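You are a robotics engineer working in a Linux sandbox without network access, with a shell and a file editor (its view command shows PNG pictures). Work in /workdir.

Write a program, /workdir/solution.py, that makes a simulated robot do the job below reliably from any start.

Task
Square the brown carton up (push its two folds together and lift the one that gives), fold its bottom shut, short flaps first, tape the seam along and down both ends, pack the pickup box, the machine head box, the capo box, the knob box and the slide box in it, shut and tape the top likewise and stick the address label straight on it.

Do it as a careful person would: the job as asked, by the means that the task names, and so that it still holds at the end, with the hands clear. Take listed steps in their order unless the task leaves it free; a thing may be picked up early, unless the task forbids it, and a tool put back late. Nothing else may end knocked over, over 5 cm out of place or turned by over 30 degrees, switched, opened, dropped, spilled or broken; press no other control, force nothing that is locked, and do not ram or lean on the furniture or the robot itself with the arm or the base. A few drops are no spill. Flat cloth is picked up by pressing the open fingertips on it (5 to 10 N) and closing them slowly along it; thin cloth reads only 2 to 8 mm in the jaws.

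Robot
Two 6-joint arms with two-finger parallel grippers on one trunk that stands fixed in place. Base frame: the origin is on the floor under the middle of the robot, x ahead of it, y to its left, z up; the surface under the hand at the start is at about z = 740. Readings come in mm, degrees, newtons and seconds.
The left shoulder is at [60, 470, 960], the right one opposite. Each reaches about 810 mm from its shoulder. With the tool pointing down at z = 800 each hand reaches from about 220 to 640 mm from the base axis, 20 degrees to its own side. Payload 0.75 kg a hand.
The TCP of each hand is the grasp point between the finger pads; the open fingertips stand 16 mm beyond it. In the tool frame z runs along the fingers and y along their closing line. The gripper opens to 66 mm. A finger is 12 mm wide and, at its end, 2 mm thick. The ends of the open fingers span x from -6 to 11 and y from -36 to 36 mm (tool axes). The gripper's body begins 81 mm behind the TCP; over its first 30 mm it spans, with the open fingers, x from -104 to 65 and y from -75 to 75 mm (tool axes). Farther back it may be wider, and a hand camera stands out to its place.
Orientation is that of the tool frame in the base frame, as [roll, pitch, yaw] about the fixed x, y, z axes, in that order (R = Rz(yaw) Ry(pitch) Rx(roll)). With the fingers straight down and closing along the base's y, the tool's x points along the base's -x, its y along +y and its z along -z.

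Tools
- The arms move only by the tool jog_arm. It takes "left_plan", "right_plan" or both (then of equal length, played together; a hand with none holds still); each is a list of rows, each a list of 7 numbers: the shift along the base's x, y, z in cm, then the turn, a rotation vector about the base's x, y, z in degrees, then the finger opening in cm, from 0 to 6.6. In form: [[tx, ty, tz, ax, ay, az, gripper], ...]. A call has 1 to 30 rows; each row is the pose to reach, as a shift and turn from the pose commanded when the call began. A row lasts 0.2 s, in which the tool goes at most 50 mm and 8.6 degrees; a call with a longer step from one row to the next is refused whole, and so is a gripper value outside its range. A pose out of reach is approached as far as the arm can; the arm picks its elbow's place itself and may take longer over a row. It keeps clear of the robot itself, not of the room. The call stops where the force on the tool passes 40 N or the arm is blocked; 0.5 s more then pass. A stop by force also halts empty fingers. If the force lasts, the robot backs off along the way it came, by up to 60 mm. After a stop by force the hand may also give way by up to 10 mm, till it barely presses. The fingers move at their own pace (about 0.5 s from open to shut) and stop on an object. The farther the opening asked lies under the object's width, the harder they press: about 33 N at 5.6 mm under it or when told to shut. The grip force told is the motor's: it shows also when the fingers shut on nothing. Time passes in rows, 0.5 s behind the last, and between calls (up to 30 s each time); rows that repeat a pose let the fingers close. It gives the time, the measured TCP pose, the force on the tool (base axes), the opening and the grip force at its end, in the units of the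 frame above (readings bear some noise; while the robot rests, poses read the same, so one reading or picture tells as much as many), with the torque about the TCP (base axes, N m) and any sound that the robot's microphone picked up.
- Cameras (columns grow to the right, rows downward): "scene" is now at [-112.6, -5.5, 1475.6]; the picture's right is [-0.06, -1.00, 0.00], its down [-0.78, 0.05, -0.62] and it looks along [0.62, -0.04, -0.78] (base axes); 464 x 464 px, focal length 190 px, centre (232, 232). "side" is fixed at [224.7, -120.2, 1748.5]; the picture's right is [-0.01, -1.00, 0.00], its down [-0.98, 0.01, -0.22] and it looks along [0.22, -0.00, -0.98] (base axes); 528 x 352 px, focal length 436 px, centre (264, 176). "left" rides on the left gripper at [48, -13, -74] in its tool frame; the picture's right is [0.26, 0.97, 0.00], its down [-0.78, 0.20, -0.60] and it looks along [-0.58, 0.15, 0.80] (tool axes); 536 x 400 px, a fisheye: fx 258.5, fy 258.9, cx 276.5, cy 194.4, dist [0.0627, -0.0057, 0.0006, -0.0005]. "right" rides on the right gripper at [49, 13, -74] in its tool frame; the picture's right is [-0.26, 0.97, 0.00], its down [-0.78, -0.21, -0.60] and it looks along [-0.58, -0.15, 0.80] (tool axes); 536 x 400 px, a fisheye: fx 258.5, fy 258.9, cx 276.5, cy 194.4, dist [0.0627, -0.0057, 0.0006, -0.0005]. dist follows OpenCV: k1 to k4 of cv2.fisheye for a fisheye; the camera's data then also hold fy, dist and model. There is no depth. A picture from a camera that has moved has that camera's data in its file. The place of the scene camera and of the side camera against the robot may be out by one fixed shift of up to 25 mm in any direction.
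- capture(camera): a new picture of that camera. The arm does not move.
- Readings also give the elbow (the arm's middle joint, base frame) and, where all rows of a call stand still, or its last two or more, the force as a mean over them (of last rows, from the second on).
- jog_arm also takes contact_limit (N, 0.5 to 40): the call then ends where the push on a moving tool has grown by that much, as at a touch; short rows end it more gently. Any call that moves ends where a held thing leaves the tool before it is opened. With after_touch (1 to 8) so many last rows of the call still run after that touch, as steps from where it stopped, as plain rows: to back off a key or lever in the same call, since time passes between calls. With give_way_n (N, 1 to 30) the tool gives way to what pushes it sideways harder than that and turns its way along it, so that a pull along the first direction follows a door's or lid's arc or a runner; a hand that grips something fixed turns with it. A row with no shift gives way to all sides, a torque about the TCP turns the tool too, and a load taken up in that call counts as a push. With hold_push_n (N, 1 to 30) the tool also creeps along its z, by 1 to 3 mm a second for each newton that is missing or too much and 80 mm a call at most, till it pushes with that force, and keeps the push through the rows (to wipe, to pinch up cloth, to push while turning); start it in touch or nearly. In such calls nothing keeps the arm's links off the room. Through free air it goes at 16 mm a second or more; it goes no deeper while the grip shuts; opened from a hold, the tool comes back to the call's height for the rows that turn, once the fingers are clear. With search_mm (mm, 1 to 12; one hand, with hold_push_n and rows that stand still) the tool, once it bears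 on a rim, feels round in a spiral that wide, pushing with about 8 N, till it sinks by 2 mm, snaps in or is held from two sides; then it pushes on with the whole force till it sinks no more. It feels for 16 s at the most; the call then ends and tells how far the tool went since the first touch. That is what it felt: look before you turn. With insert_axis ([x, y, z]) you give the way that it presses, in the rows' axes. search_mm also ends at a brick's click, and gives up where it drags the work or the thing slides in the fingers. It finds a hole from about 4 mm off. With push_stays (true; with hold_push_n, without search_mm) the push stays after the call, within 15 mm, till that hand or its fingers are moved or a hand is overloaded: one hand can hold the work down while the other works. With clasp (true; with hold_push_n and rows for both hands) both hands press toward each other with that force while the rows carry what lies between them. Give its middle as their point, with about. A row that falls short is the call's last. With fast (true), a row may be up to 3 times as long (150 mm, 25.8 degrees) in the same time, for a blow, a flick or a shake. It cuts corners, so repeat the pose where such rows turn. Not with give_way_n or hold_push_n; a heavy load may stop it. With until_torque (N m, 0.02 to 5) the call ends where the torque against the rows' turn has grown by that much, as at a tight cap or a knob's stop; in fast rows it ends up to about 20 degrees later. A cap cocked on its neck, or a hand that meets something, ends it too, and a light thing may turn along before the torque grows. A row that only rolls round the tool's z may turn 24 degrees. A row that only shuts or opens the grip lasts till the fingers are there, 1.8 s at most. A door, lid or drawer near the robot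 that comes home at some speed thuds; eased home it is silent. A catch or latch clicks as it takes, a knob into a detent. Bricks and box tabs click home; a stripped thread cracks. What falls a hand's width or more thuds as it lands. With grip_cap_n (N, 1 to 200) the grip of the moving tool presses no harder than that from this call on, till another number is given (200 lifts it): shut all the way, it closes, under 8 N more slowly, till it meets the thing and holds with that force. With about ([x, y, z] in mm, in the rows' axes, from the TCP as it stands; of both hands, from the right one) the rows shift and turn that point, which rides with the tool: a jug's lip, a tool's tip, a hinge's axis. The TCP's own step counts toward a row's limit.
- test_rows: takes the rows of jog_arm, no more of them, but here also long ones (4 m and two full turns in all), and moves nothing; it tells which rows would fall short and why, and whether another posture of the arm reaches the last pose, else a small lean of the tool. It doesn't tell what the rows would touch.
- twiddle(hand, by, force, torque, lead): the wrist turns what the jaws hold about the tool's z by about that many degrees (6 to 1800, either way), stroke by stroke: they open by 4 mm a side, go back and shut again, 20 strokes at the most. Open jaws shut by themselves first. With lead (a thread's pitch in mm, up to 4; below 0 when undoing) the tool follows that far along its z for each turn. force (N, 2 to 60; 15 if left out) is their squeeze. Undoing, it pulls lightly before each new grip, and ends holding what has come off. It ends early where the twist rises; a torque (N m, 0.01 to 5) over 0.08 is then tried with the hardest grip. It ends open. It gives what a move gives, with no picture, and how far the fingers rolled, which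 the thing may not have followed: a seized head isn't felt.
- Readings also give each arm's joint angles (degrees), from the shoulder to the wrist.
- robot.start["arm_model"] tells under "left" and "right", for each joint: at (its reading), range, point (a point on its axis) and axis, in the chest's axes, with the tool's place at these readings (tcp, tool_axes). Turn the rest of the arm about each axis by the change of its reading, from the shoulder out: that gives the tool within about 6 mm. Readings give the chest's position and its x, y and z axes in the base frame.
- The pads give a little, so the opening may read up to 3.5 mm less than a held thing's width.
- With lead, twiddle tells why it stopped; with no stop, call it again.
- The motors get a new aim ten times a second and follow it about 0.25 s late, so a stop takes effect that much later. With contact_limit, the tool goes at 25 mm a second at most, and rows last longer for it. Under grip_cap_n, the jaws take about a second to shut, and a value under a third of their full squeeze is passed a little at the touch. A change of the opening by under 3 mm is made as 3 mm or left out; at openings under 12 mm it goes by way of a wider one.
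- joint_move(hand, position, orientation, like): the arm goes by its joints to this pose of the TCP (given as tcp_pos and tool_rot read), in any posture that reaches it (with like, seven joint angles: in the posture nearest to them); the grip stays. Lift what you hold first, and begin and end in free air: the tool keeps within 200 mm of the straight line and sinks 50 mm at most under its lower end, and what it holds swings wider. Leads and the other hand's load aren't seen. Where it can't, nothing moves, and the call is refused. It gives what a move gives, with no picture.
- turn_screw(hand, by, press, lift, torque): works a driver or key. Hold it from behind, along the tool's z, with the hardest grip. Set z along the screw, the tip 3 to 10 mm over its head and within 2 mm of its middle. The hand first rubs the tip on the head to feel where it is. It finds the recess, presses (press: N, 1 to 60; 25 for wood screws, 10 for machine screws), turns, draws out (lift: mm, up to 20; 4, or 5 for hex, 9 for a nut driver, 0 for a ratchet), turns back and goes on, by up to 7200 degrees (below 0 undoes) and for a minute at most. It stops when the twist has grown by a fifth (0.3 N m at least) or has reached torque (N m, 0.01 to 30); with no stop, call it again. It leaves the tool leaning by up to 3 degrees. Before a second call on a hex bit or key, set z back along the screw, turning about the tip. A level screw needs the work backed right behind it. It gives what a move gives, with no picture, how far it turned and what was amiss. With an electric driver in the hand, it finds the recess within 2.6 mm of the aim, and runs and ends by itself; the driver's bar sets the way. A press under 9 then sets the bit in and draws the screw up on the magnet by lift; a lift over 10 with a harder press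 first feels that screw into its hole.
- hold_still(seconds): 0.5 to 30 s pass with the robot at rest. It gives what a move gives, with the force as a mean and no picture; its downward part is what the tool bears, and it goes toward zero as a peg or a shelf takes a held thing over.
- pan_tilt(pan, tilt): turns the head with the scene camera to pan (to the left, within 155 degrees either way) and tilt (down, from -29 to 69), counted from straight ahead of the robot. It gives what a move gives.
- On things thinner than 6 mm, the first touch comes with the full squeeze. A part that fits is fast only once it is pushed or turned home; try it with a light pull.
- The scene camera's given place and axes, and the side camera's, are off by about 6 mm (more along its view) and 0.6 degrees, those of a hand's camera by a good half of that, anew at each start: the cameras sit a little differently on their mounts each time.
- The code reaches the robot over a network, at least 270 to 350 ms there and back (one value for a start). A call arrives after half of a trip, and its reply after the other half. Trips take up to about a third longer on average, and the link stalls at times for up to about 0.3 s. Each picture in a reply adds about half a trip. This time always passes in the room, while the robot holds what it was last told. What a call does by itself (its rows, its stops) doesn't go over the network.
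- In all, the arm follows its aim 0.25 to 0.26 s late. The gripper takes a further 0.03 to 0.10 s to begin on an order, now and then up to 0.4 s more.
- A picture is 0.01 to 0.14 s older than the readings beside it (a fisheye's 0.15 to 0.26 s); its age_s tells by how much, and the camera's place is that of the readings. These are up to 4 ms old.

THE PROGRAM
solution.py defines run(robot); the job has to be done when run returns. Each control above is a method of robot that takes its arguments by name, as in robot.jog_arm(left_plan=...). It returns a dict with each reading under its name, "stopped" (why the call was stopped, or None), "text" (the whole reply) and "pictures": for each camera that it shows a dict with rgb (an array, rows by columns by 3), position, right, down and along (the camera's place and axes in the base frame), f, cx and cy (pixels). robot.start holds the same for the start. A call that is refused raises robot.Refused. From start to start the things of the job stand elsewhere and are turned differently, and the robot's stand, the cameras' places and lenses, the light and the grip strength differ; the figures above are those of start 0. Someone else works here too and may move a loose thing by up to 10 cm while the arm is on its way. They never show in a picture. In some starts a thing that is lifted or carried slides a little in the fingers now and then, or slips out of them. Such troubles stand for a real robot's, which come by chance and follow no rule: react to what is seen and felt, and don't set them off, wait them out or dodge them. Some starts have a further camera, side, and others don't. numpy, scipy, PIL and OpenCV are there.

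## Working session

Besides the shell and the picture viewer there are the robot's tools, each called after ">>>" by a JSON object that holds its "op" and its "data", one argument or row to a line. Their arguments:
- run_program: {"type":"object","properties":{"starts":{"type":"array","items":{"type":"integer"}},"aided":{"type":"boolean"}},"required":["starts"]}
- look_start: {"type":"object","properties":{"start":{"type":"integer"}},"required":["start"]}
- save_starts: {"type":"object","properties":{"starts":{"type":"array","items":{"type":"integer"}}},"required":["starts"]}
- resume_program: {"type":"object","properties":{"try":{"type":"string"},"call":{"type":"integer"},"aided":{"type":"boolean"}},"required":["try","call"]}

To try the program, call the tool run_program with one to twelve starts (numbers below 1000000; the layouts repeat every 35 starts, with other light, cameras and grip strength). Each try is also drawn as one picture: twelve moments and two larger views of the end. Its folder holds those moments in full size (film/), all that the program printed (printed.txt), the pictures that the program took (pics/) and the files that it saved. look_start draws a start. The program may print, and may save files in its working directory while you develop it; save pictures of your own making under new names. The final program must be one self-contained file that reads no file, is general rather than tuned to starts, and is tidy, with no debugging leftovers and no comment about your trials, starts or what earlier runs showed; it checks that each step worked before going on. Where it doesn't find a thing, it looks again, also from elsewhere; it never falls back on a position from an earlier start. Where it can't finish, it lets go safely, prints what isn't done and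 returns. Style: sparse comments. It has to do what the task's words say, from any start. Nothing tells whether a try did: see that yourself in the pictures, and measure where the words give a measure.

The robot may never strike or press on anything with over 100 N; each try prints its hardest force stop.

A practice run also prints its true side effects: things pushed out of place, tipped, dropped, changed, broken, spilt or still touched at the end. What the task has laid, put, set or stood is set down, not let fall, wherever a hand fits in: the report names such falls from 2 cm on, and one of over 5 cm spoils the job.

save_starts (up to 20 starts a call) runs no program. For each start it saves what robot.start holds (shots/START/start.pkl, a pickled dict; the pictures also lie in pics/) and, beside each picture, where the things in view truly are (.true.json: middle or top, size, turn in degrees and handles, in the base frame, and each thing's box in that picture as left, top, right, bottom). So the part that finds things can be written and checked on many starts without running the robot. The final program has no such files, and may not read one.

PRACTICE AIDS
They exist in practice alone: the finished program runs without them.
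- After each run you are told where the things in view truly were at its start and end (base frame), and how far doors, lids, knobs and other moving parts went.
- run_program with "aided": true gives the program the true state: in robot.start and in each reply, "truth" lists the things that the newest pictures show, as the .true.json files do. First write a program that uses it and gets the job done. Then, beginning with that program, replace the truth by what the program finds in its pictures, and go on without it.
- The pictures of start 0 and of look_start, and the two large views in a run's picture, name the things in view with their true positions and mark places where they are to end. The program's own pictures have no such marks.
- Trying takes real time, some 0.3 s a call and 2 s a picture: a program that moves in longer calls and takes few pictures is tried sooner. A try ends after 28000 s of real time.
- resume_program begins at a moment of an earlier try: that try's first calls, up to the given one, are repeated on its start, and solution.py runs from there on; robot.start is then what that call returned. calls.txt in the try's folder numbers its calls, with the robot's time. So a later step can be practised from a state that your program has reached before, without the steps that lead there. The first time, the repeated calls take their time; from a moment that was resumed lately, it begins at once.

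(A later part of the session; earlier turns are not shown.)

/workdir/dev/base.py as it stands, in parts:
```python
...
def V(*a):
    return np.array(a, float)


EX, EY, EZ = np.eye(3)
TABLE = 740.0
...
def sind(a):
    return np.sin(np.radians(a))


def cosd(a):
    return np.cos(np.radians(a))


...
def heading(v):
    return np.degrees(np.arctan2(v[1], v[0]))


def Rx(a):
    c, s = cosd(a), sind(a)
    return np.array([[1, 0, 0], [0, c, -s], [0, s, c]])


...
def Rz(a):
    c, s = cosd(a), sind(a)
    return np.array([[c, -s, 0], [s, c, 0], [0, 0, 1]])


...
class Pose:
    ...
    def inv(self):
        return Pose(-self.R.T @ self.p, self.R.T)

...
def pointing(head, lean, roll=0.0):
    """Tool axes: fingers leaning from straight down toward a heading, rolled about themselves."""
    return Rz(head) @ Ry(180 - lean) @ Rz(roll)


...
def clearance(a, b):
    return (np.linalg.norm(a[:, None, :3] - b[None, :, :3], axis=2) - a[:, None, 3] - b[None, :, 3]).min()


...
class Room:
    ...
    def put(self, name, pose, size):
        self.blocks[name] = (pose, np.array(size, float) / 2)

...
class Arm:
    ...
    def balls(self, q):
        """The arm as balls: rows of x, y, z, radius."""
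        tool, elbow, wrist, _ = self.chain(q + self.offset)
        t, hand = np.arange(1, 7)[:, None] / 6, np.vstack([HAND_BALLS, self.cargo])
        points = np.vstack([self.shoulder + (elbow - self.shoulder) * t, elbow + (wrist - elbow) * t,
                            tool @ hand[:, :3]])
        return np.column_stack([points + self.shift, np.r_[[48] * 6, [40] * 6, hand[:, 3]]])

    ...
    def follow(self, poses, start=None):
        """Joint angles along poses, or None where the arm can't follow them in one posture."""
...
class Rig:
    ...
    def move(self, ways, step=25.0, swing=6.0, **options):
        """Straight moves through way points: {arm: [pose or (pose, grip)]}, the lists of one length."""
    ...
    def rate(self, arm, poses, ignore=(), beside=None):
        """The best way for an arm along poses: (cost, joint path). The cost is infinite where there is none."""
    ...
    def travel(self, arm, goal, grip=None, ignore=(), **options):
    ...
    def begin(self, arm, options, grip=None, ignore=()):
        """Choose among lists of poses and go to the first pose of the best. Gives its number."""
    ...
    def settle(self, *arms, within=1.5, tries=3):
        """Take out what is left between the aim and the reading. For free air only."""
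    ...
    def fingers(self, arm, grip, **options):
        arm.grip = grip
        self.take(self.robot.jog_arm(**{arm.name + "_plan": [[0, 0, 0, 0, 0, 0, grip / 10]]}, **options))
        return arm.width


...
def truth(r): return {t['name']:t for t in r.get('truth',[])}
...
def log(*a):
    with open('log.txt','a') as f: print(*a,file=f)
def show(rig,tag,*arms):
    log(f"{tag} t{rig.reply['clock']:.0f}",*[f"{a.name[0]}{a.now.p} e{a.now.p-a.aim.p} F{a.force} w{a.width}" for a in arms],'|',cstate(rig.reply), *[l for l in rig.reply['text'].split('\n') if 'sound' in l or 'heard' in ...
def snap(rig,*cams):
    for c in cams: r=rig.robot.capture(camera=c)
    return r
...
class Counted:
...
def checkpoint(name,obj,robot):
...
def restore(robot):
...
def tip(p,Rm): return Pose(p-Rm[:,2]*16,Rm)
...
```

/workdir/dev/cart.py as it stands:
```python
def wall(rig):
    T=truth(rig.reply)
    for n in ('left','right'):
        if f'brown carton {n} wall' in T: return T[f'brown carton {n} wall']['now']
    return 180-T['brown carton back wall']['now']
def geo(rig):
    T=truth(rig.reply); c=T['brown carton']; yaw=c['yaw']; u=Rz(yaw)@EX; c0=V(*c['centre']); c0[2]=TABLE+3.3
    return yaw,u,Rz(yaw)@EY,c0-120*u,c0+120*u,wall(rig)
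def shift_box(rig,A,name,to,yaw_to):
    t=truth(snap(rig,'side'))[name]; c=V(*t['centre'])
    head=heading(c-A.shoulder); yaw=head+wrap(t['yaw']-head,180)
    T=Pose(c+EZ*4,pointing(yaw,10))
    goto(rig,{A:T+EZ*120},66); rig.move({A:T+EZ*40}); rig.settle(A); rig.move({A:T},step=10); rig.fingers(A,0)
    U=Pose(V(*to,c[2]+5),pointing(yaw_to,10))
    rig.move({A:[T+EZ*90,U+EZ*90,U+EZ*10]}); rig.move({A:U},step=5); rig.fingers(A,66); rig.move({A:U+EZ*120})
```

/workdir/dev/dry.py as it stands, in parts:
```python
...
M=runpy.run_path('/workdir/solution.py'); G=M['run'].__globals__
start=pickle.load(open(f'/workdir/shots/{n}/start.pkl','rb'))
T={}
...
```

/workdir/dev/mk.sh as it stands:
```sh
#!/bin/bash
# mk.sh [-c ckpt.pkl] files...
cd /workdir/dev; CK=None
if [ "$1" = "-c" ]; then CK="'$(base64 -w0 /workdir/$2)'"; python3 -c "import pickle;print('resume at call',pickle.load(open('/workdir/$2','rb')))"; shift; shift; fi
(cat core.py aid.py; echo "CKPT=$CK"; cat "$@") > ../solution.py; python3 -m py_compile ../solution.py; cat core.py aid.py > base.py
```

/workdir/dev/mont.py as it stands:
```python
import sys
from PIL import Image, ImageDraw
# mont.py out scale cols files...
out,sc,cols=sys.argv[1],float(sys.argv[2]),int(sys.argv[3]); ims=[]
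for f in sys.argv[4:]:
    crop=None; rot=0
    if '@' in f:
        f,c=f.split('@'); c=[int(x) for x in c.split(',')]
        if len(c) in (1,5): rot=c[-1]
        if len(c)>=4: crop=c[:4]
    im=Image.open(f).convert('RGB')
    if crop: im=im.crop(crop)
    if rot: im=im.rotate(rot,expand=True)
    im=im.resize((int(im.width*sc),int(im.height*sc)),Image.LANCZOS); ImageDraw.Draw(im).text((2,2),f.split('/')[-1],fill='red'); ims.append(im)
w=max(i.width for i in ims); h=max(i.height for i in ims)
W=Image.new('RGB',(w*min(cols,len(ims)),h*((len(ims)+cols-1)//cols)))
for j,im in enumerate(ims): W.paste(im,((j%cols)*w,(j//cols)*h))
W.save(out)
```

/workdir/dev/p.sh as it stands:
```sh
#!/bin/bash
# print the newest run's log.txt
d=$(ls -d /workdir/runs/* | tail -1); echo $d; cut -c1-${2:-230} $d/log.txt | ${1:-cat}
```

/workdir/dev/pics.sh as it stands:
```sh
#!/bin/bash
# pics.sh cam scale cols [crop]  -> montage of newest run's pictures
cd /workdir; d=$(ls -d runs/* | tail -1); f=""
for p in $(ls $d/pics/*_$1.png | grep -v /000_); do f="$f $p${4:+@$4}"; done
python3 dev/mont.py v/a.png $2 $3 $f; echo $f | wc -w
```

>>> {"op": "resume_program", "data": {
  "try": "024_start20",
  "call": 98,
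  "aided": true
}}

```text
start 20: the program ran to its end; ended at 260 s after 32 calls; force stops 0; side effects: none; picture: runs/027_start20/film.png
truly, at the start (base frame, mm): brown carton middle [449.0, -114.0, 742.0], turned -72.0 degrees; pickup box middle [465.0, 287.0, 759.0], turned 102.0 degrees; brown carton inside top [407.0, -128.0, 823.0], turned -72.0 degrees; machine head box middle [428.0, 164.0, 756.0], turned 68.0 degrees; capo box middle [327.0, 122.0, 753.0], turned 124.0 degrees; knob box middle [588.0, 58.0, 754.0], turned -26.0 degrees; slide box middle [621.0, -58.0, 756.0], turned -55.0 degrees; address label middle [580.0, 274.0, 815.0], turned -99.0 degrees; brown carton left bottom flap middle [353.0, -104.0, 748.0], turned to 0.0 degrees (shut 90.0, open 0.0); brown carton front bottom flap middle [362.0, -143.0, 742.0], turned to 0.0 degrees (shut 90.0, open 0.0); brown carton left wall middle [436.0, -76.0, 748.0], turned to 2.0 degrees (shut 90.0, open 0.0); brown carton back bottom flap middle [413.0, -295.0, 751.0], turned to 0.0 degrees (shut 90.0, open 0.0); brown carton back wall middle [499.0, -266.0, 751.0], turned to 178.0 degrees (shut 90.0, open 0.0); brown carton left top flap middle [519.0, -49.0, 748.0], turned to 0.0 degrees (shut 90.0, open 0.0); brown carton front top flap middle [536.0, -86.0, 742.0], turned to 0.0 degrees (shut 90.0, open 0.0); brown carton back top flap middle [586.0, -237.0, 751.0], turned to 0.0 degrees (shut 90.0, open 0.0)
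truly, at the end (base frame, mm): brown carton middle [316.0, -210.0, 871.0], turned -47.0 degrees; pickup box middle [465.0, 287.0, 759.0], turned 102.0 degrees; brown carton inside top [375.0, -154.0, 916.0], turned -47.0 degrees; machine head box middle [428.0, 164.0, 756.0], turned 68.0 degrees; capo box middle [327.0, 122.0, 753.0], turned 124.0 degrees; knob box middle [599.0, 59.0, 754.0], turned -21.0 degrees; slide box middle [622.0, -59.0, 756.0], turned -55.0 degrees; address label middle [580.0, 274.0, 815.0], turned -99.0 degrees; brown carton back bottom flap middle [444.0, -107.0, 963.0], turned to -0.9 degrees (shut 90.0, open 0.0); brown carton right bottom flap middle [463.0, -248.0, 959.0], turned to -0.7 degrees (shut 90.0, open 0.0); brown carton left bottom flap middle [316.0, -94.0, 944.0], turned to 51.5 degrees (shut 90.0, open 0.0); brown carton back wall middle [443.0, -107.0, 871.0], turned to 94.5 degrees (shut 90.0, open 0.0); brown carton front bottom flap middle [315.0, -211.0, 963.0], turned to -2.0 degrees (shut 90.0, open 0.0); brown carton right wall middle [463.0, -247.0, 871.0], turned to 85.5 degrees (shut 90.0, open 0.0); brown carton left wall middle [296.0, -69.0, 871.0], turned to 85.5 degrees (shut 90.0, open 0.0); brown carton back top flap middle [443.0, -107.0, 780.0], turned to 0.3 degrees (shut 90.0, open 0.0)
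truly, parts that move: brown carton left bottom flap turns from 90 (shut) to 0 (open) degrees: 0 at the start, 0 to 51.7 on the way, 51.5 at the end; brown carton front bottom flap turns from 90 (shut) to 0 (open) degrees: 0 at the start, -2 to 0.3 on the way, -2 at the end; brown carton left wall turns from 90 (shut) to 0 (open) degrees: 2 at the start, 2 to 90.2 on the way, 85.5 at the end; brown carton back bottom flap turns from 90 (shut) to 0 (open) degrees: 0 at the start, -2.1 to 1.6 on the way, -0.9 at the end; brown carton back wall turns from 90 (shut) to 0 (open) degrees: 178 at the start, 89.8 to 178 on the way, 94.5 at the end; brown carton left top flap turns from 90 (shut) to 0 (open) degrees: 0 at the start, 0 to 0 on the way, 0 at the end; brown carton front top flap turns from 90 (shut) to 0 (open) degrees: 0 at the start, 0 to 0.6 on the way, 0.6 at the end; brown carton back top flap turns from 90 (shut) to 0 (open) degrees: 0 at the start, 0 to 0.3 on the way, 0.3 at the end
```

```bash
cd /workdir/dev; ./p.sh; ./pics.sh scene 1.5 4 170,110,370,290
```

```text
/workdir/runs/027_start20
STOP stopped in row 4 (right hand): the held thing left the tool; the commanded pose is now the measured one []
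off t212 r[ 511.  -255.4  932.2] e[ 2.6  1.3 12.6] F[-0.6  1.1 -3. ] w44.1 | C[458, -78, 742] yaw-76 tilt1 bbf=-1 btf=0 bw=94.2 fbf=-1.5 lbf=51.6 ltf=0 lw=85.8 rbf=-0.7 rtf=-0 rw=85.8 
(-20, 1) [ 84.7  37.3 111.8 -85.2  89.1  57.1]
pinched t240 r[ 366.4 -111.6  905.7] e[2.6 2.  0.4] F[-2.8 -2.3  4.7] w2.5 | C[459, -78, 742] yaw-76 tilt0 bbf=1.6 btf=0 bw=93.4 fbf=-0.5 lbf=51.6 ltf=0 lw=86.6 rbf=-0.7 rtf=-0 rw=86.6 
turn t241 r[ 366.  -115.1  927.3] e[ 2.2 -1.6 -3. ] F[ 0.9  2.4 -3.3] w2.4 | C[451, -81, 760] yaw-77 tilt3 bbf=1.1 btf=0 bw=94.3 fbf=-1.7 lbf=51.6 ltf=0 lw=85.7 rbf=-0.7 rtf=-0 rw=85.7 
turn t245 r[ 383.4 -120.9 1027.3] e[ 1.3  3.2 -1.5] F[-1.1  0.1 -3.6] w2.4 | C[403, -112, 837] yaw-70 tilt25 bbf=1.1 btf=0 bw=94.3 fbf=-1.7 lbf=51.6 lw=85.7 rbf=-0.7 rtf=-0 rw=85.7 
turn t248 r[ 407.3 -120.  1041.1] e[ 0.4  5.6 -2.4] F[-3.3 -4.6 -2.7] w2.4 | C[363, -148, 857] yaw-62 tilt48 bbf=0.5 btf=0 bw=94.5 fbf=-1.9 lbf=51.5 lw=85.5 rbf=-0.7 rtf=-0 rw=85.5 
turn t250 r[ 430.7 -114.5 1034.9] e[-0.2  7.  -3.7] F[-3.6 -4.6 -2.2] w2.4 | C[336, -181, 881] yaw-53 tilt68 bbf=-0.9 btf=0 bw=94.5 fbf=-2 lbf=51.5 lw=85.5 rbf=-0.7 rtf=-0 rw=85.5 
turn t252 r[ 446.7 -109.6  996.2] e[-0.5  6.6 -3.8] F[-5.2 -5.6 -3.3] w2.4 | C[318, -210, 893] yaw-47 tilt89 bbf=-2 btf=0 bw=94.5 fbf=-2 lbf=51.5 lw=85.5 rbf=-0.7 rtf=-0 rw=85.5 
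turn t254 r[ 446.8 -109.9  979.6] e[-0.3  6.2 -6.4] F[2.7 3.7 0.6] w2.4 | C[318, -211, 877] yaw-47 tilt89 bbf=-2.1 btf=0 bw=94.5 fbf=-2 lbf=51.5 lw=85.5 rbf=-0.7 rw=85.5 
CHECKPOINT air 124
down t256 r[ 444.6 -107.   971.1] e[-2.6  9.2  0.1] F[ 0.8  7.1 13.3] w2.4 | C[316, -210, 872] yaw-47 tilt90 bbf=-0.9 btf=0.3 bw=94.5 fbf=-2 lbf=51.5 lw=85.5 rbf=-0.7 rw=85.5 
end t259 | C[316, -210, 871] yaw-47 tilt90 bbf=-0.9 btf=0.3 bw=94.5 fbf=-2 lbf=51.5 lw=85.5 rbf=-0.7 rw=85.5 
brown carton [316.0, -210.0, 871.0] [240.0, 101.0, 4.0] -47.0 90 [821.0, 922.0]
brown carton inside [375.0, -154.0, 916.0] [228.0, 148.0] -47.0
brown carton back bottom flap [444.0, -107.0, 963.0] [[471.0, -135.0, 995.0]] [0.68, -0.73, 0.0] [443.0, -107.0, 922.0] -0.9
brown carton right bottom flap [463.0, -248.0, 959.0] [[443.0, -264.0, 991.0]] [-0.78, -0.62, 0.0] [463.0, -247.0, 918.0] -0.7
brown carton left bottom flap [316.0, -94.0, 944.0] [[352.0, -98.0, 964.0]] [0.78, 0.62, 0.0] [296.0, -69.0, 918.0] 51.5
brown carton back wall [443.0, -107.0, 871.0] [0.0, 0.0, 1.0] [524.0, -196.0, 871.0] 94.5
brown carton front bottom flap [315.0, -211.0, 963.0] [[287.0, -183.0, 995.0]] [-0.68, 0.73, 0.0] [316.0, -210.0, 922.0] -2.0
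brown carton right wall [463.0, -247.0, 871.0] [0.0, 0.0, 1.0] [399.0, -296.0, 871.0] 85.5
brown carton left wall [296.0, -69.0, 871.0] [0.0, 0.0, 1.0] [360.0, -21.0, 871.0] 85.5
brown carton back top flap [443.0, -107.0, 780.0] [[443.0, -107.0, 748.0]] [-0.68, 0.73, 0.0] [443.0, -107.0, 821.0] 0.3
CHECKPOINT d 130
9
```

View /workdir/v/a.png

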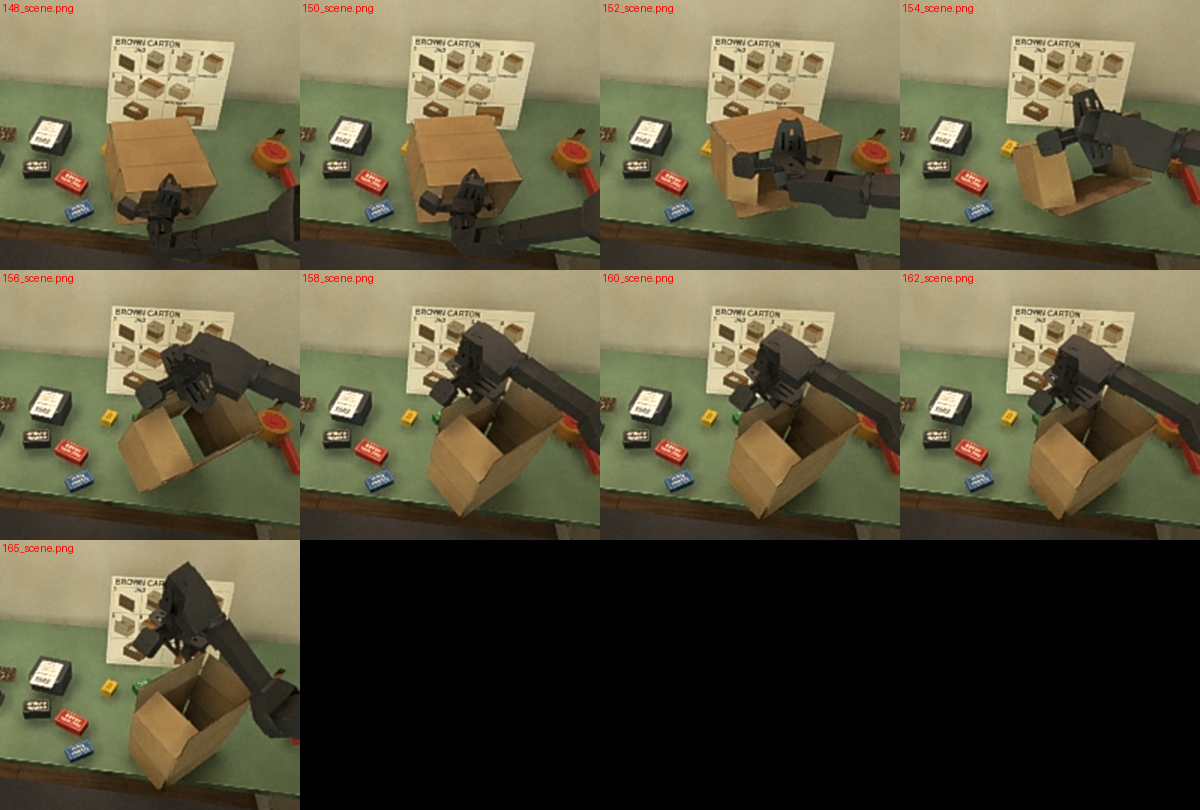

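```bash
cd /workdir/dev; cat > flap.py <<'E'
def rim(rig,up=False):
    """frame at the middle of the upper rim; x along u; y from the front wall to the back wall or opposite"""
    T=truth(rig.reply); c=T['brown carton']; Rm=Rz(c['yaw']); s=1 if c['centre'][2]>840 else -1
    th=wall(rig)
    return Pose(V(*c['centre'][:2],c['centre'][2]+51)+Rm@V(82*cosd(th),82*s*sind(th),0),Rm)
def flap_pt(F,i,a,r=55,off=6,along=0):
    """i: inward direction in F (unit x or y)"""
    i=np.asarray(i,float); h=-i*(122 if abs(i[0])>0.5 else 82)-EZ*(4 if abs(i[0])>0.5 else 0)+np.cross(EZ,i)*along
    return F@(h+r*(EZ*cosd(a)+i*sind(a))+off*(-i*cosd(a)+EZ*sind(a)))
def arc(F,i,a0,a1,Rm,**k): return [tip(flap_pt(F,i,a,**k),Rm) for a in np.linspace(a0,a1,int(abs(a1-a0)/12)+2)]
def put_carton(rig,F,top=84): rig.room.put('carton',F+EZ*((top-(F.p[2]-TABLE))/2),(252,172,top+F.p[2]-TABLE))
E
cat > e15.py <<'E'
def run(robot):
    robot=Counted(robot); rig=restore(robot); L,R=rig.arms
    F=rim(rig); put_carton(rig,F); yaw=heading(F.R[:,0]); log(F.p,yaw)
    ig=('carton',)
    # right hand: left short flap, deep
    Rs=[pointing(yaw+180+dh,ln,ro) for ln in (0,) for dh in (0,) for ro in (0,180,90,-90)]
    opts=[[tip(flap_pt(F,EX,30,r=60)+EZ*70,Rm)]+arc(F,EX,35,150,Rm,r=60,off=4) for Rm in Rs]
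    k=rig.begin(R,opts,0,ig); Rm=Rs[k]; log(k)
    now=35
    for top in (90,110,130,150):
        rig.move({R:arc(F,EX,now,top,Rm,r=60,off=4)},step=6); show(rig,f'L{top}',R); snap(rig,'scene')
        now=40
        rig.move({R:arc(F,EX,top,now,Rm,r=60,off=4)},step=10); show(rig,'  back')
    rig.move({R:R.aim+EZ*70})
    checkpoint('e',rig,robot)
E
./mk.sh -c runs/027_start20/ck_d.pkl cart.py flap.py e15.py; time python3 dry.py 20 2>&1 | tail -3; cut -c1-200 /tmp/dry/log.txt | head -3
```

```text
resume at call 130
dry ok, clock 298
[ 380.2 -159.   922. ] -47.0
0
L90 t267 r[ 337.9 -113.6  937.9] e[ 0.   0.  -0.1] F[-4.3 -5.2 -2.9] w0.0 | C[316, -210, 871] yaw-47 tilt90 bbf=-0.9 btf=0.3 bw=94.5 fbf=-2 lbf=51.5 lw=85.5 rbf=-0.7 rw=85.5 
real	0m0.534s
user	0m0.666s
sys	0m0.037s
```

>>> {"op": "resume_program", "data": {
  "try": "027_start20",
  "call": 130,
  "aided": true
}}

```text
start 20: the program ran to its end; ended at 300 s after 14 calls; force stops 0; side effects: none; picture: runs/028_start20/film.png
truly, at the start (base frame, mm): brown carton middle [449.0, -114.0, 742.0], turned -72.0 degrees; pickup box middle [465.0, 287.0, 759.0], turned 102.0 degrees; brown carton inside top [407.0, -128.0, 823.0], turned -72.0 degrees; machine head box middle [428.0, 164.0, 756.0], turned 68.0 degrees; capo box middle [327.0, 122.0, 753.0], turned 124.0 degrees; knob box middle [588.0, 58.0, 754.0], turned -26.0 degrees; slide box middle [621.0, -58.0, 756.0], turned -55.0 degrees; address label middle [580.0, 274.0, 815.0], turned -99.0 degrees; brown carton left bottom flap middle [353.0, -104.0, 748.0], turned to 0.0 degrees (shut 90.0, open 0.0); brown carton front bottom flap middle [362.0, -143.0, 742.0], turned to 0.0 degrees (shut 90.0, open 0.0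); brown carton left wall middle [436.0, -76.0, 748.0], turned to 2.0 degrees (shut 90.0, open 0.0); brown carton back bottom flap middle [413.0, -295.0, 751.0], turned to 0.0 degrees (shut 90.0, open 0.0); brown carton back wall middle [499.0, -266.0, 751.0], turned to 178.0 degrees (shut 90.0, open 0.0); brown carton left top flap middle [519.0, -49.0, 748.0], turned to 0.0 degrees (shut 90.0, open 0.0); brown carton front top flap middle [536.0, -86.0, 742.0], turned to 0.0 degrees (shut 90.0, open 0.0); brown carton back top flap middle [586.0, -237.0, 751.0], turned to 0.0 degrees (shut 90.0, open 0.0)
truly, at the end (base frame, mm): brown carton middle [308.0, -200.0, 871.0], turned -49.0 degrees; pickup box middle [465.0, 287.0, 759.0], turned 102.0 degrees; brown carton inside top [370.0, -147.0, 916.0], turned -49.0 degrees; machine head box middle [428.0, 164.0, 756.0], turned 68.0 degrees; capo box middle [327.0, 122.0, 753.0], turned 124.0 degrees; knob box middle [599.0, 59.0, 754.0], turned -21.0 degrees; slide box middle [622.0, -59.0, 756.0], turned -55.0 degrees; address label middle [580.0, 274.0, 815.0], turned -99.0 degrees; brown carton front bottom flap middle [308.0, -201.0, 963.0], turned to -1.2 degrees (shut 90.0, open 0.0); brown carton back bottom flap middle [439.0, -100.0, 963.0], turned to -1.4 degrees (shut 90.0, open 0.0); brown carton left bottom flap middle [309.0, -80.0, 887.0], turned to 139.2 degrees (shut 90.0, open 0.0); brown carton left wall middle [293.0, -59.0, 871.0], turned to 86.3 degrees (shut 90.0, open 0.0); brown carton back wall middle [438.0, -101.0, 871.0], turned to 93.7 degrees (shut 90.0, open 0.0); brown carton right bottom flap middle [453.0, -243.0, 959.0], turned to -0.7 degrees (shut 90.0, open 0.0); brown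 carton left top flap middle [293.0, -59.0, 784.0], turned to 0.0 degrees (shut 90.0, open 0.0); brown carton right wall middle [453.0, -243.0, 871.0], turned to 86.3 degrees (shut 90.0, open 0.0)
truly, parts that move: brown carton left bottom flap turns from 90 (shut) to 0 (open) degrees: 0 at the start, 0 to 140.9 on the way, 139.2 at the end; brown carton front bottom flap turns from 90 (shut) to 0 (open) degrees: 0 at the start, -2 to 0.3 on the way, -1.2 at the end; brown carton left wall turns from 90 (shut) to 0 (open) degrees: 2 at the start, 2 to 90.2 on the way, 86.3 at the end; brown carton back bottom flap turns from 90 (shut) to 0 (open) degrees: 0 at the start, -2.1 to 5.4 on the way, -1.4 at the end; brown carton back wall turns from 90 (shut) to 0 (open) degrees: 178 at the start, 89.8 to 178 on the way, 93.7 at the end; brown carton left top flap turns from 90 (shut) to 0 (open) degrees: 0 at the start, 0 to 0 on the way, 0 at the end; brown carton front top flap turns from 90 (shut) to 0 (open) degrees: 0 at the start, -1.1 to 0.6 on the way, 0.4 at the end; brown carton back top flap turns from 90 (shut) to 0 (open) degrees: 0 at the start, 0 to 8.8 on the way, 1.9 at the end
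```

```bash
cd /workdir/dev; ./p.sh; ./pics.sh scene 1.5 4 170,110,370,290
```

```text
/workdir/runs/028_start20
[ 380.2 -159.   922. ] -47.0
0
L90 t268 r[ 336.5 -106.   943.1] e[-1.4  7.6  5.1] F[-0.3  1.5  6.1] w0.0 | C[316, -214, 871] yaw-48 tilt90 bbf=-0.9 btf=0.2 bw=92.5 fbf=-1.5 lbf=84.3 ltf=0 lw=87.5 rbf=-0.7 
  back t271 | C[316, -214, 871] yaw-48 tilt90 bbf=-0.9 btf=0.2 bw=92.7 fbf=-1.5 lbf=77.3 ltf=0 lw=87.3 rbf=-0.7 
L110 t276 r[ 339.1 -104.3  929.7] e[ 2.7  7.7 12.4] F[ 2.4  0.7 16.9] w0.0 | C[318, -211, 871] yaw-49 tilt90 bbf=0.8 btf=3 bw=92.4 fbf=-1.4 ftf=-0.6 lbf=97.6 ltf=0 lw=87.6 
  back t279 | C[317, -212, 871] yaw-48 tilt90 bbf=0.6 bw=92.8 fbf=-1.4 ftf=0 lbf=73.5 ltf=0 lw=87.2 rbf=-0.7 
L130 t284 r[343.2 -98.5 925.6] e[13.1  6.7 27.1] F[ 4.8 -3.  25.3] w0.0 | C[323, -204, 872] yaw-49 tilt90 bbf=5.4 btf=8.8 bw=92.5 fbf=-1.4 ftf=-1.1 lbf=102 ltf=0 lw=87.5 
  back t288 | C[318, -211, 871] yaw-49 tilt90 bbf=1.3 bw=92.4 fbf=-1.4 ftf=-0.1 lbf=92.4 ltf=0 lw=87.6 rbf=-0.7 
L150 t293 r[318.6 -89.7 888.9] e[-1.2  4.5  4.9] F[-0.4 -2.5  7. ] w0.0 | C[303, -199, 875] yaw-50 tilt89 bbf=-1.4 btf=1.8 bw=93.8 fbf=-1.3 ftf=0.5 lbf=140.7 ltf=0 lw=86.2 
  back t299 | C[308, -200, 871] yaw-49 tilt90 bbf=-1.4 bw=93.7 fbf=-1.2 ftf=0.4 lbf=139.2 ltf=0 lw=86.3 rbf=-0.7 
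CHECKPOINT e 144
4
```

View /workdir/v/a.png

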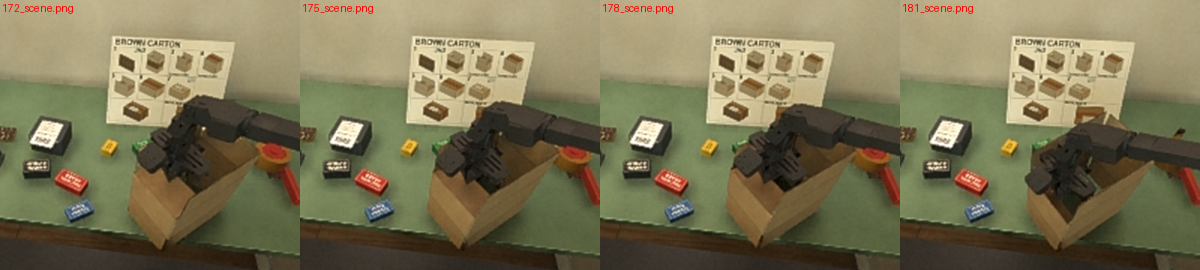

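```bash
cd /workdir/dev; cat >> flap.py <<'E'
def pair(rig,optsL,optsR,ig,grips=(0,0),top=6):
    """choose options for both arms (lists of equal-length pose lists), go there"""
    L,R=rig.arms; rated={}
    for A,opts in ((L,optsL),(R,optsR)):
        r=[(rig.rate(A,p,ig)[0]+0.01*i,i) for i,p in enumerate(opts)]; r=sorted(x for x in r if x[0]<1e9)[:top*3]
        rated[A]=[(c,i,[A.balls(q) for q in A.follow(opts[i],rig.rate(A,opts[i],ig)[1][0]) or rig.rate(A,opts[i],ig)[1]]) for c,i in r]
    best=None
    for cl,i,bl in rated[L]:
        for cr,j,br in rated[R]:
            n=max(len(bl),len(br)); gap=min(clearance(bl[t*len(bl)//n],br[t*len(br)//n]) for t in range(n))
            c=cl+cr+max(0,25-gap)*2
            if best is None or c<best[0]: best=(c,i,j,gap)
    log('pair',best,len(rated[L]),len(rated[R]))
    _,i,j,_=best
    rig.travel(L,rig.rate(L,optsL[i],ig)[1][0],grips[0]); rig.travel(R,rig.rate(R,optsR[j],ig)[1][0],grips[1])
    return i,j
def oris(heads,leans,rolls=(0,)): return [pointing(h,l,r) for l in leans for h in heads for r in rolls]
E
cat > e16.py <<'E'
def run(robot):
    robot=Counted(robot); rig=restore(robot); L,R=rig.arms
    F=rim(rig); put_carton(rig,F); yaw=heading(F.R[:,0]); log(F.p,yaw)
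    ig=('carton',)
    rig.move({R:R.aim+V(0,-200,0)})
    RL=oris([yaw,yaw+15,yaw-15],[40,50]); RR=oris([yaw+180,yaw+150,yaw+120],[25,15,35])
    aL=lambda a0,a1,Rm: [tip(flap_pt(F,EX,a,r=55),Rm) for a in np.linspace(a0,a1,8)]
    aR=lambda a0,a1,Rm: [tip(flap_pt(F,-EX,a,r=55),Rm) for a in np.linspace(a0,a1,8)]
    oL=[[aL(30,95,Rm)[0]+EZ*70]+aL(30,95,Rm) for Rm in RL]; oR=[[aR(-20,95,Rm)[0]+EZ*70]+aR(-20,95,Rm) for Rm in RR]
    i,j=pair(rig,oL,oR,ig)
    rig.move({L:oL[i][1:]},step=6); show(rig,'L',L)
    rig.move({R:oR[j][1:]},step=6); show(rig,'R',L,R); snap(rig,'scene')
    checkpoint('held',rig,robot)
    rig.move({L:L.aim+EZ*110,R:R.aim+EZ*110},step=10); snap(rig,'scene'); show(rig,'off')
    F=rim(rig)
    rig.move({L:L.aim+V(0,100,0),R:R.aim+V(0,-100,0)})
    RL=oris([yaw-20,yaw-35,yaw],[50,60,40]); RR=oris([yaw+90,yaw+110,yaw+70],[35,25,45])
    aL=lambda a0,a1,Rm: [tip(flap_pt(F,-EY,a,r=62,along=-30),Rm) for a in np.linspace(a0,a1,8)]
    aR=lambda a0,a1,Rm: [tip(flap_pt(F,EY,a,r=62,along=-30),Rm) for a in np.linspace(a0,a1,8)]
    oL=[[aL(-20,95,Rm)[0]+EZ*70]+aL(-20,95,Rm) for Rm in RL]; oR=[[aR(-20,95,Rm)[0]+EZ*70]+aR(-20,95,Rm) for Rm in RR]
    i,j=pair(rig,oL,oR,ig)
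    checkpoint('long',rig,robot)
    for k in range(1,9):
        rig.move({L:oL[i][k],R:oR[j][k]},step=6); show(rig,f'k{k}',L,R)
        if k%2==0: snap(rig,'scene')
    checkpoint('shut',rig,robot)
    rig.move({L:L.aim+EZ*110,R:R.aim+EZ*110},step=10); snap(rig,'scene'); show(rig,'off')
    checkpoint('off',rig,robot)
E
./mk.sh -c runs/027_start20/ck_d.pkl cart.py flap.py e16.py; time python3 dry.py 20 2>&1 | tail -13; grep pair /tmp/dry/log.txt
```

```text
resume at call 130
dry ok, clock 322
pair (np.float64(1.4401959799521407), 3, 3, np.float64(76.39677740767897)) 6 9
pair (np.float64(1.592878700607021), 2, 7, np.float64(66.07818369206551)) 9 9
real	0m2.013s
user	0m1.564s
sys	0m0.192s
```

>>> {"op": "resume_program", "data": {
  "try": "027_start20",
  "call": 130,
  "aided": true
}}

```text
start 20: the program ran to its end; ended at 318 s after 26 calls; force stops 3, the hardest at 43 N; side effects: none; picture: runs/029_start20/film.png
truly, at the start (base frame, mm): brown carton middle [449.0, -114.0, 742.0], turned -72.0 degrees; pickup box middle [465.0, 287.0, 759.0], turned 102.0 degrees; brown carton inside top [407.0, -128.0, 823.0], turned -72.0 degrees; machine head box middle [428.0, 164.0, 756.0], turned 68.0 degrees; capo box middle [327.0, 122.0, 753.0], turned 124.0 degrees; knob box middle [588.0, 58.0, 754.0], turned -26.0 degrees; slide box middle [621.0, -58.0, 756.0], turned -55.0 degrees; address label middle [580.0, 274.0, 815.0], turned -99.0 degrees; brown carton left bottom flap middle [353.0, -104.0, 748.0], turned to 0.0 degrees (shut 90.0, open 0.0); brown carton front bottom flap middle [362.0, -143.0, 742.0], turned to 0.0 degrees (shut 90.0, open 0.0); brown carton left wall middle [436.0, -76.0, 748.0], turned to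 2.0 degrees (shut 90.0, open 0.0); brown carton back bottom flap middle [413.0, -295.0, 751.0], turned to 0.0 degrees (shut 90.0, open 0.0); brown carton back wall middle [499.0, -266.0, 751.0], turned to 178.0 degrees (shut 90.0, open 0.0); brown carton left top flap middle [519.0, -49.0, 748.0], turned to 0.0 degrees (shut 90.0, open 0.0); brown carton front top flap middle [536.0, -86.0, 742.0], turned to 0.0 degrees (shut 90.0, open 0.0); brown carton back top flap middle [586.0, -237.0, 751.0], turned to 0.0 degrees (shut 90.0, open 0.0)
truly, at the end (base frame, mm): brown carton middle [346.0, -169.0, 871.0], turned -10.0 degrees; pickup box middle [465.0, 287.0, 759.0], turned 102.0 degrees; brown carton inside top [359.0, -88.0, 916.0], turned -10.0 degrees; machine head box middle [428.0, 164.0, 756.0], turned 68.0 degrees; capo box middle [327.0, 122.0, 753.0], turned 124.0 degrees; knob box middle [599.0, 59.0, 754.0], turned -21.0 degrees; slide box middle [622.0, -59.0, 756.0], turned -55.0 degrees; address label middle [580.0, 274.0, 815.0], turned -99.0 degrees; brown carton front bottom flap middle [345.0, -169.0, 963.0], turned to -1.0 degrees (shut 90.0, open 0.0); brown carton left bottom flap middle [279.0, -76.0, 936.0], turned to 63.6 degrees (shut 90.0, open 0.0); brown carton back bottom flap middle [381.0, -9.0, 963.0], turned to 0.5 degrees (shut 90.0, open 0.0); brown carton right bottom flap middle [457.0, -103.0, 949.0], turned to 41.6 degrees (shut 90.0, open 0.0); brown carton left wall middle [243.0, -68.0, 871.0], turned to 86.9 degrees (shut 90.0, open 0.0); brown carton right wall middle [484.0, -109.0, 871.0], turned to 86.9 degrees (shut 90.0, open 0.0); brown carton back wall middle [381.0, -9.0, 871.0], turned to 93.1 degrees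 (shut 90.0, open 0.0); brown carton front top flap middle [346.0, -169.0, 780.0], turned to -0.6 degrees (shut 90.0, open 0.0)
truly, parts that move: brown carton left bottom flap turns from 90 (shut) to 0 (open) degrees: 0 at the start, 0 to 107.9 on the way, 63.6 at the end; brown carton front bottom flap turns from 90 (shut) to 0 (open) degrees: 0 at the start, -2 to 4.9 on the way, -1 at the end; brown carton left wall turns from 90 (shut) to 0 (open) degrees: 2 at the start, 2 to 90.7 on the way, 86.9 at the end; brown carton back bottom flap turns from 90 (shut) to 0 (open) degrees: 0 at the start, -1.5 to 4 on the way, 0.5 at the end; brown carton back wall turns from 90 (shut) to 0 (open) degrees: 178 at the start, 89.3 to 178 on the way, 93.1 at the end; brown carton left top flap turns from 90 (shut) to 0 (open) degrees: 0 at the start, 0 to 1 on the way, 1 at the end; brown carton front top flap turns from 90 (shut) to 0 (open) degrees: 0 at the start, -4.4 to 1.3 on the way, -0.6 at the end; brown carton back top flap turns from 90 (shut) to 0 (open) degrees: 0 at the start, -2.4 to 0.3 on the way, -1.5 at the end
```

```bash
cd /workdir/dev; ./p.sh cat 260; ./pics.sh scene 1.5 4 170,110,370,290
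```

```text
/workdir/runs/029_start20
[ 380.2 -159.   922. ] -47.0
pair (np.float64(1.4401959799521407), 3, 3, np.float64(76.39677740767897)) 6 9
L t275 l[ 329.3 -101.1  925.6] e[ 3.   0.1 -3.9] F[ 0.6 -2.2  6.2] w0.0 | C[315, -217, 877] yaw-48 tilt89 bbf=-0.9 bw=92.5 fbf=-1.4 lbf=106.4 ltf=0.5 lw=87.5 rbf=-0.7 rw=87.5 
R t284 l[328.9 -98.8 916. ] e[  2.6   2.4 -13.4] F[0.  0.  3.3] w0.0 r[ 431.3 -201.7  942.9] e[2.8 9.1 8.3] F[ 3.   0.3 10.1] w0.0 | C[272, -195, 871] yaw-58 tilt90 bbf=-1.2 bw=92.5 fbf=-1.3 lbf=107.9 ltf=1 lw=87.5 rbf=82.4 rw=87.5 
CHECKPOINT held 137
off t287 | C[267, -186, 871] yaw-58 tilt90 bbf=-1.5 bw=92.4 fbf=-1.3 lbf=86.3 ltf=1 lw=87.6 rbf=41.8 rw=87.6 
pair (np.float64(1.9838404418133369), 2, 1, np.float64(59.09309719883983)) 8 9
CHECKPOINT long 142
k1 t298 l[411.4 -52.5 997.5] e[5.  0.9 9. ] F[-1.7  3.6 15.8] w0.0 r[ 259.1 -228.7  998.1] e[1.4 8.1 6.8] F[-0.1 -0.1  3.3] w0.0 | C[268, -188, 871] yaw-58 tilt90 bbf=1.1 bw=92.4 fbf=-1.3 ftf=1.3 lbf=86.3 lw=87.6 rbf=41.8 rw=87.6 
k2 t299 l[397.9 -58.1 997.3] e[5.9 4.3 3.5] F[0.8 5.2 0.4] w0.0 r[ 274.2 -221.1 1003. ] e[2.1 6.7 6.4] F[-4.4 -2.4 -1.6] w0.0 | C[273, -205, 871] yaw-51 tilt90 bbf=1.3 btf=-1.8 bw=92.2 fbf=2.4 lbf=83.8 lw=87.8 rbf=41.8 rw=87.8 
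k3 t301 l[396.6 -59.9 997.3] e[19.8 11.9  3.3] F[ 2.9 13.6  8.4] w0.0 r[ 288.9 -213.5 1001. ] e[1.6 4.8 4.1] F[-9.4 -9.9  0.1] w0.0 | C[310, -221, 871] yaw-39 tilt90 bbf=1.6 btf=-2.4 bw=92 fbf=4.9 lbf=83.6 lw=88 rbf=41.8 rw=88 
k4 t302 l[398.7 -58.  997.5] e[36.4 22.9  8.2] F[ 4.5 26.2 12.7] w0.0 r[ 302.8 -211.4  991. ] e[ 1.  -2.2 -1.2] F[-13.6 -21.7   1.2] w0.0 | C[347, -225, 871] yaw-28 tilt90 bbf=2.2 btf=-1.7 bw=91.3 fbf=4.4 ftf=-1.2 lbf=74.1 lw=88.7 rbf=41.8 
k5 t304 l[405.7 -53.7 997.8] e[56.2 35.2 17.9] F[ 7.1 30.7 22.9] w0.0 r[ 317.3 -209.9  977. ] e[ 2.7 -8.6 -5.7] F[-15.8 -32.1   0.8] w0.0 | C[373, -223, 871] yaw-23 tilt90 bbf=4 bw=89.4 fbf=2.6 ftf=-2.1 lbf=63.8 lw=90.7 rbf=41.9 rw=90.7 
STOP stopped in row 3 (left hand): the force on the tool passed its limit at 43 N (the readings are from after the stop); the commanded pose is now the measured one []
k6 t305 l[410.7 -50.5 997.5] e[-0.3 -0.3  0.3] F[0.8 1.3 2.6] w0.0 r[ 323.6 -209.5  967.7] e[ 0.  -0.  -0.6] F[ 2.5 -2.3 -0.1] w0.0 | C[382, -221, 872] yaw-22 tilt90 bbf=3.6 bw=89.7 fbf=2.8 ftf=-1.5 lbf=63.7 ltf=1 lw=90.3 rbf=41.9 
STOP stopped in row 17 (left hand): the force on the tool passed its limit at 40 N (the readings are from after the stop); the commanded pose is now the measured one []
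k7 t310 l[418.7 -44.5 998.1] e[0.3 0.4 0.3] F[1.1 0.7 1.7] w0.0 r[ 328.6 -204.9  945.1] e[-0.1 -0.1  0.3] F[-0.6 -2.5  0.2] w0.0 | C[387, -216, 871] yaw-23 tilt90 bbf=3.8 bw=89.4 fbf=2.5 ftf=-2.3 lbf=63.7 ltf=1 lw=90.6 rbf=41.8 
STOP stopped in row 16 (left hand): the force on the tool passed its limit at 41 N (the readings are from after the stop); the commanded pose is now the measured one []
k8 t314 l[423.8 -39.8 998.4] e[ 0.1 -0.1  0.1] F[0.9 1.5 1.4] w0.0 r[ 330.6 -199.4  934.7] e[-0.1  0.   0.4] F[-1.3 -3.2  5.2] w0.0 | C[393, -212, 871] yaw-22 tilt90 bbf=3.9 bw=89.3 fbf=1.7 ftf=-4.4 lbf=63.7 ltf=1 lw=90.7 rbf=41.8 
CHECKPOINT shut 154
off t317 | C[346, -169, 871] yaw-10 tilt90 bbf=0.5 bw=93.1 fbf=-1 ftf=-0.6 lbf=63.6 lw=86.9 rbf=41.6 rw=86.9 
CHECKPOINT off 156
7
```

View /workdir/v/a.png

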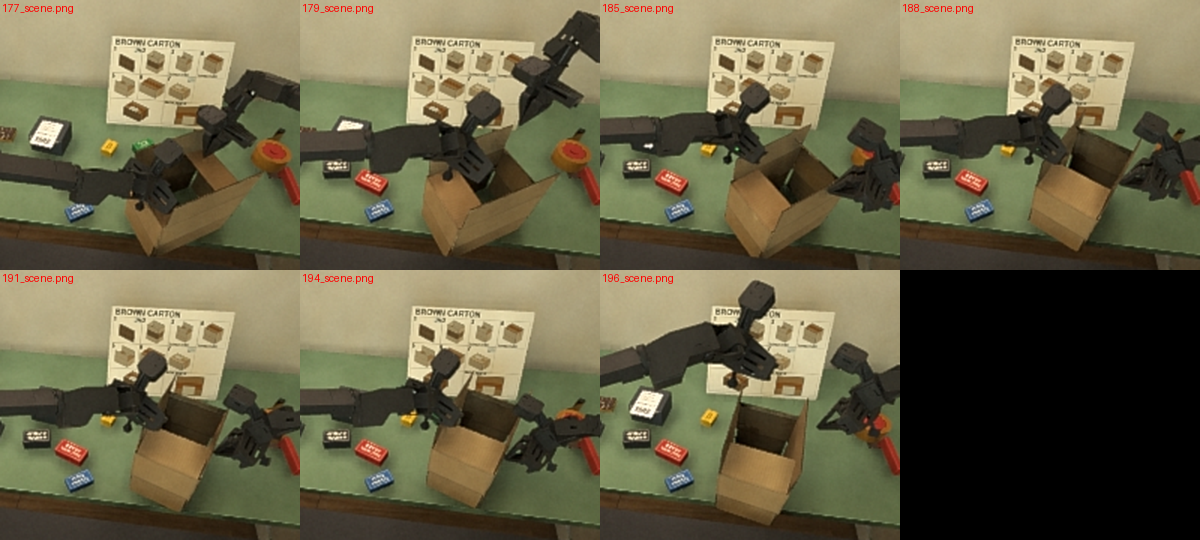

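```bash
cd /workdir/dev; cat >> flap.py <<'E'
def straddle(F,s,sig,a,tau,w,r=50,ln=50,inset=30,down=0):
    """s=+1: hand at the -x end. sig=+1: long flap at -y. a: short flap angle, tau: tilt, w: opening"""
    R0=pointing(0 if s>0 else 180,ln); Rm=Rx(-sig*tau)@R0
    i=EX*s
    p=-i*122-EZ*4+r*(EZ*cosd(a)+i*sind(a))+7*(-i*cosd(a)+EZ*sind(a))+EY*sig*(inset-82)-EZ*down
    inner=Rx(-sig*tau)@EY*sig
    return F@Pose(p-inner*w/2-Rm[:,2]*16,Rm)
E
cat > e17.py <<'E'
def run(robot):
    robot=Counted(robot); rig=restore(robot); L,R=rig.arms
    c=V(381,-160,877); K=Pose(c,Rz(-47)); K2=Pose(V(385,-95,877),Rz(-78))
    P=K2@K.inv()@R.aim
    rig.move({R:P},step=10,swing=4); rig.move({R:P+-EZ*13},step=4)
    rig.fingers(R,30); R.load=0; rig.move({R:R.aim+V(-10,-30,60)}); rig.move({R:R.aim+V(0,-150,0)})
    snap(rig,'side'); show(rig,'put')
    F=rim(rig); put_carton(rig,F); yaw=heading(F.R[:,0]); log(F.p,yaw)
    checkpoint('put',rig,robot)
    ig=('carton',); sig=1
    S=lambda A,a,tau=0,w=60,**k: straddle(F,A.side,sig,a,tau,w,**k)
    for A in (R,L):
        P=[S(A,-30)+EZ*60-0 if 0 else S(A,-30)+(EZ*60-F.R[:,0]*A.side*30)]+[S(A,a) for a in (-30,0,45,90)]+[S(A,90,70,20)]
        log(A.name,rig.rate(A,P,ig)[0]); rig.begin(A,[P],60,ig)
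    rig.move({A:S(A,-30) for A in (L,R)}); rig.settle(L,R)
    rig.move({L:[S(L,a) for a in (0,30,60,90)]+[S(L,90,down=4)]},step=8); show(rig,'L',L)
    rig.move({R:[S(R,a) for a in (-10,10,30,50,70,90)]+[S(R,90,down=4)]},step=6); show(rig,'R',L,R); snap(rig,'scene')
    checkpoint('held',rig,robot)
    for tau,w in ((20,50),(35,40),(50,30),(60,24),(70,20)):
        rig.move({A:(S(A,90,tau,w,down=4),w) for A in (L,R)},step=6,swing=4); show(rig,f'tau{tau}',L,R); snap(rig,'scene')
    checkpoint('tilted',rig,robot)
    rig.move({A:A.aim+-F.R[:,0]*A.side*75 for A in (L,R)},step=6); show(rig,'out',L,R); snap(rig,'scene')
    rig.move({A:A.aim+(EZ*90-F.R[:,0]*A.side*20) for A in (L,R)}); snap(rig,'scene','side');show(rig,'up')
    checkpoint('out',rig,robot)
E
./mk.sh -c runs/027_start20/ck_air.pkl cart.py flap.py e17.py; time python3 dry.py 20 2>&1 | tail -13; cut -c1-100 /tmp/dry/log.txt | head
```

```text
resume at call 124
Traceback (most recent call last):
  File "/workdir/dev/dry.py", line 47, in <module>
    m=Mock(); M['run'](m); print('dry ok, clock',round(m.last['clock']))
              ~~~~~~~~^^^
  File "/workdir/solution.py", line 622, in run
    rig.move({R:P},step=10,swing=4); rig.move({R:P+-EZ*13},step=4)
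    ~~~~~~~~^^^^^^^^^^^^^^^^^^^^^^^
  File "/workdir/solution.py", line 327, in move
    raise Trouble(f"the {arm.name} arm can't reach {np.round(poses[arm][-1].p)}")
<run_path>.Trouble: the right arm can't reach [464. -91. 986.]
real	0m1.260s
user	0m0.802s
sys	0m0.179s
cut: /tmp/dry/log.txt: No such file or directory
```

```bash
cd /workdir/dev; sed -i 's/K2=Pose(V(385,-95,877),Rz(-78))/K2=Pose(V(372,-150,877),Rz(-75))/' e17.py; ./mk.sh -c runs/027_start20/ck_air.pkl cart.py flap.py e17.py; time python3 dry.py 20 2>&1 | tail -13; cut -c1-100 /tmp/dry/log.txt | head
```

```text
resume at call 124
Traceback (most recent call last):
  File "/workdir/dev/dry.py", line 47, in <module>
    m=Mock(); M['run'](m); print('dry ok, clock',round(m.last['clock']))
              ~~~~~~~~^^^
  File "/workdir/solution.py", line 631, in run
    log(A.name,rig.rate(A,P,ig)[0]); rig.begin(A,[P],60,ig)
                                     ~~~~~~~~~^^^^^^^^^^^^^
  File "/workdir/solution.py", line 418, in begin
    raise Trouble(f"the {arm.name} arm can't work at {np.round(options[0][-1].p)}")
<run_path>.Trouble: the right arm can't work at [ 406. -253.  944.]
put t263 | C[318, -211, 877] yaw-47 tilt89 bbf=-2.1 btf=0 bw=94.5 fbf=-2 lbf=51.5 lw=85.5 rbf=-0.7 r
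[ 382.2 -160.   928. ] -47.0
CHECKPOINT put 130
right inf
real	0m0.603s
user	0m0.697s
sys	0m0.063s
```

```bash
cd /workdir/dev; echo "DRY=False" >> aid.py; sed -i "s/^start=pickle.load/G['DRY']=True\nstart=pickle.load/" dry.py; sed -i 's/^def rim(rig,up=False):/def rim(rig,expect=None):/; s/^    T=truth(rig.reply); c=T\[.brown carton.\]; Rm=Rz/    if DRY and expect: return Pose(V(*expect[:3]),Rz(expect[3]))\n&/' flap.py; sed -i 's/F=rim(rig); put/F=rim(rig,(372,-150,922,-75)); put/' e17.py;  ./mk.sh -c runs/027_start20/ck_air.pkl cart.py flap.py e17.py; time python3 dry.py 20 2>&1 | tail -3; cut -c1-100 /tmp/dry/log.txt | head
```

```text
resume at call 124
  File "/workdir/solution.py", line 327, in move
    raise Trouble(f"the {arm.name} arm can't reach {np.round(poses[arm][-1].p)}")
<run_path>.Trouble: the right arm can't reach [ 374. -335. 1024.]
put t263 | C[318, -211, 877] yaw-47 tilt89 bbf=-2.1 btf=0 bw=94.5 fbf=-2 lbf=51.5 lw=85.5 rbf=-0.7 r
[ 372. -150.  922.] -75.0
CHECKPOINT put 130
right 1.2432524535288272
left 9.343814113595423
L t276 l[271.3 -90.5 932.3] e[ 0.3 -0.6  1.1] F[-0.6  0.1  0.5] w60.0 | C[318, -211, 877] yaw-47 til
R t281 l[271.3 -90.5 932.3] e[ 0.3 -0.6  1.1] F[-0.6  0.1  0.5] w60.0 r[ 314.6 -252.7  931.1] e[-0. 
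CHECKPOINT held 136
tau20 t284 l[280.7 -87.2 939.2] e[-0.   0.  -0.1] F[-0.6  0.1  0.5] w50.0 r[ 324.3 -250.1  939. ] e[
tau35 t286 l[289.8 -84.8 940.8] e[-0.   0.  -0.1] F[-0.6  0.1  0.5] w40.0 r[ 333.5 -247.6  940.7] e[
real	0m0.842s
user	0m0.904s
sys	0m0.075s
```

```bash
cd /workdir/dev; sed -i 's/sig=1$/sig=-1/' e17.py;  ./mk.sh -c runs/027_start20/ck_air.pkl cart.py flap.py e17.py; time python3 dry.py 20 2>&1 | tail -3; cut -c1-100 /tmp/dry/log.txt | head -5
```

```text
resume at call 124
  File "/workdir/solution.py", line 418, in begin
    raise Trouble(f"the {arm.name} arm can't work at {np.round(options[0][-1].p)}")
<run_path>.Trouble: the left arm can't work at [394. -57. 938.]
put t263 | C[318, -211, 877] yaw-47 tilt89 bbf=-2.1 btf=0 bw=94.5 fbf=-2 lbf=51.5 lw=85.5 rbf=-0.7 r
[ 372. -150.  922.] -75.0
CHECKPOINT put 130
right 13.487183839511342
left inf
real	0m0.665s
user	0m0.807s
sys	0m0.044s
```

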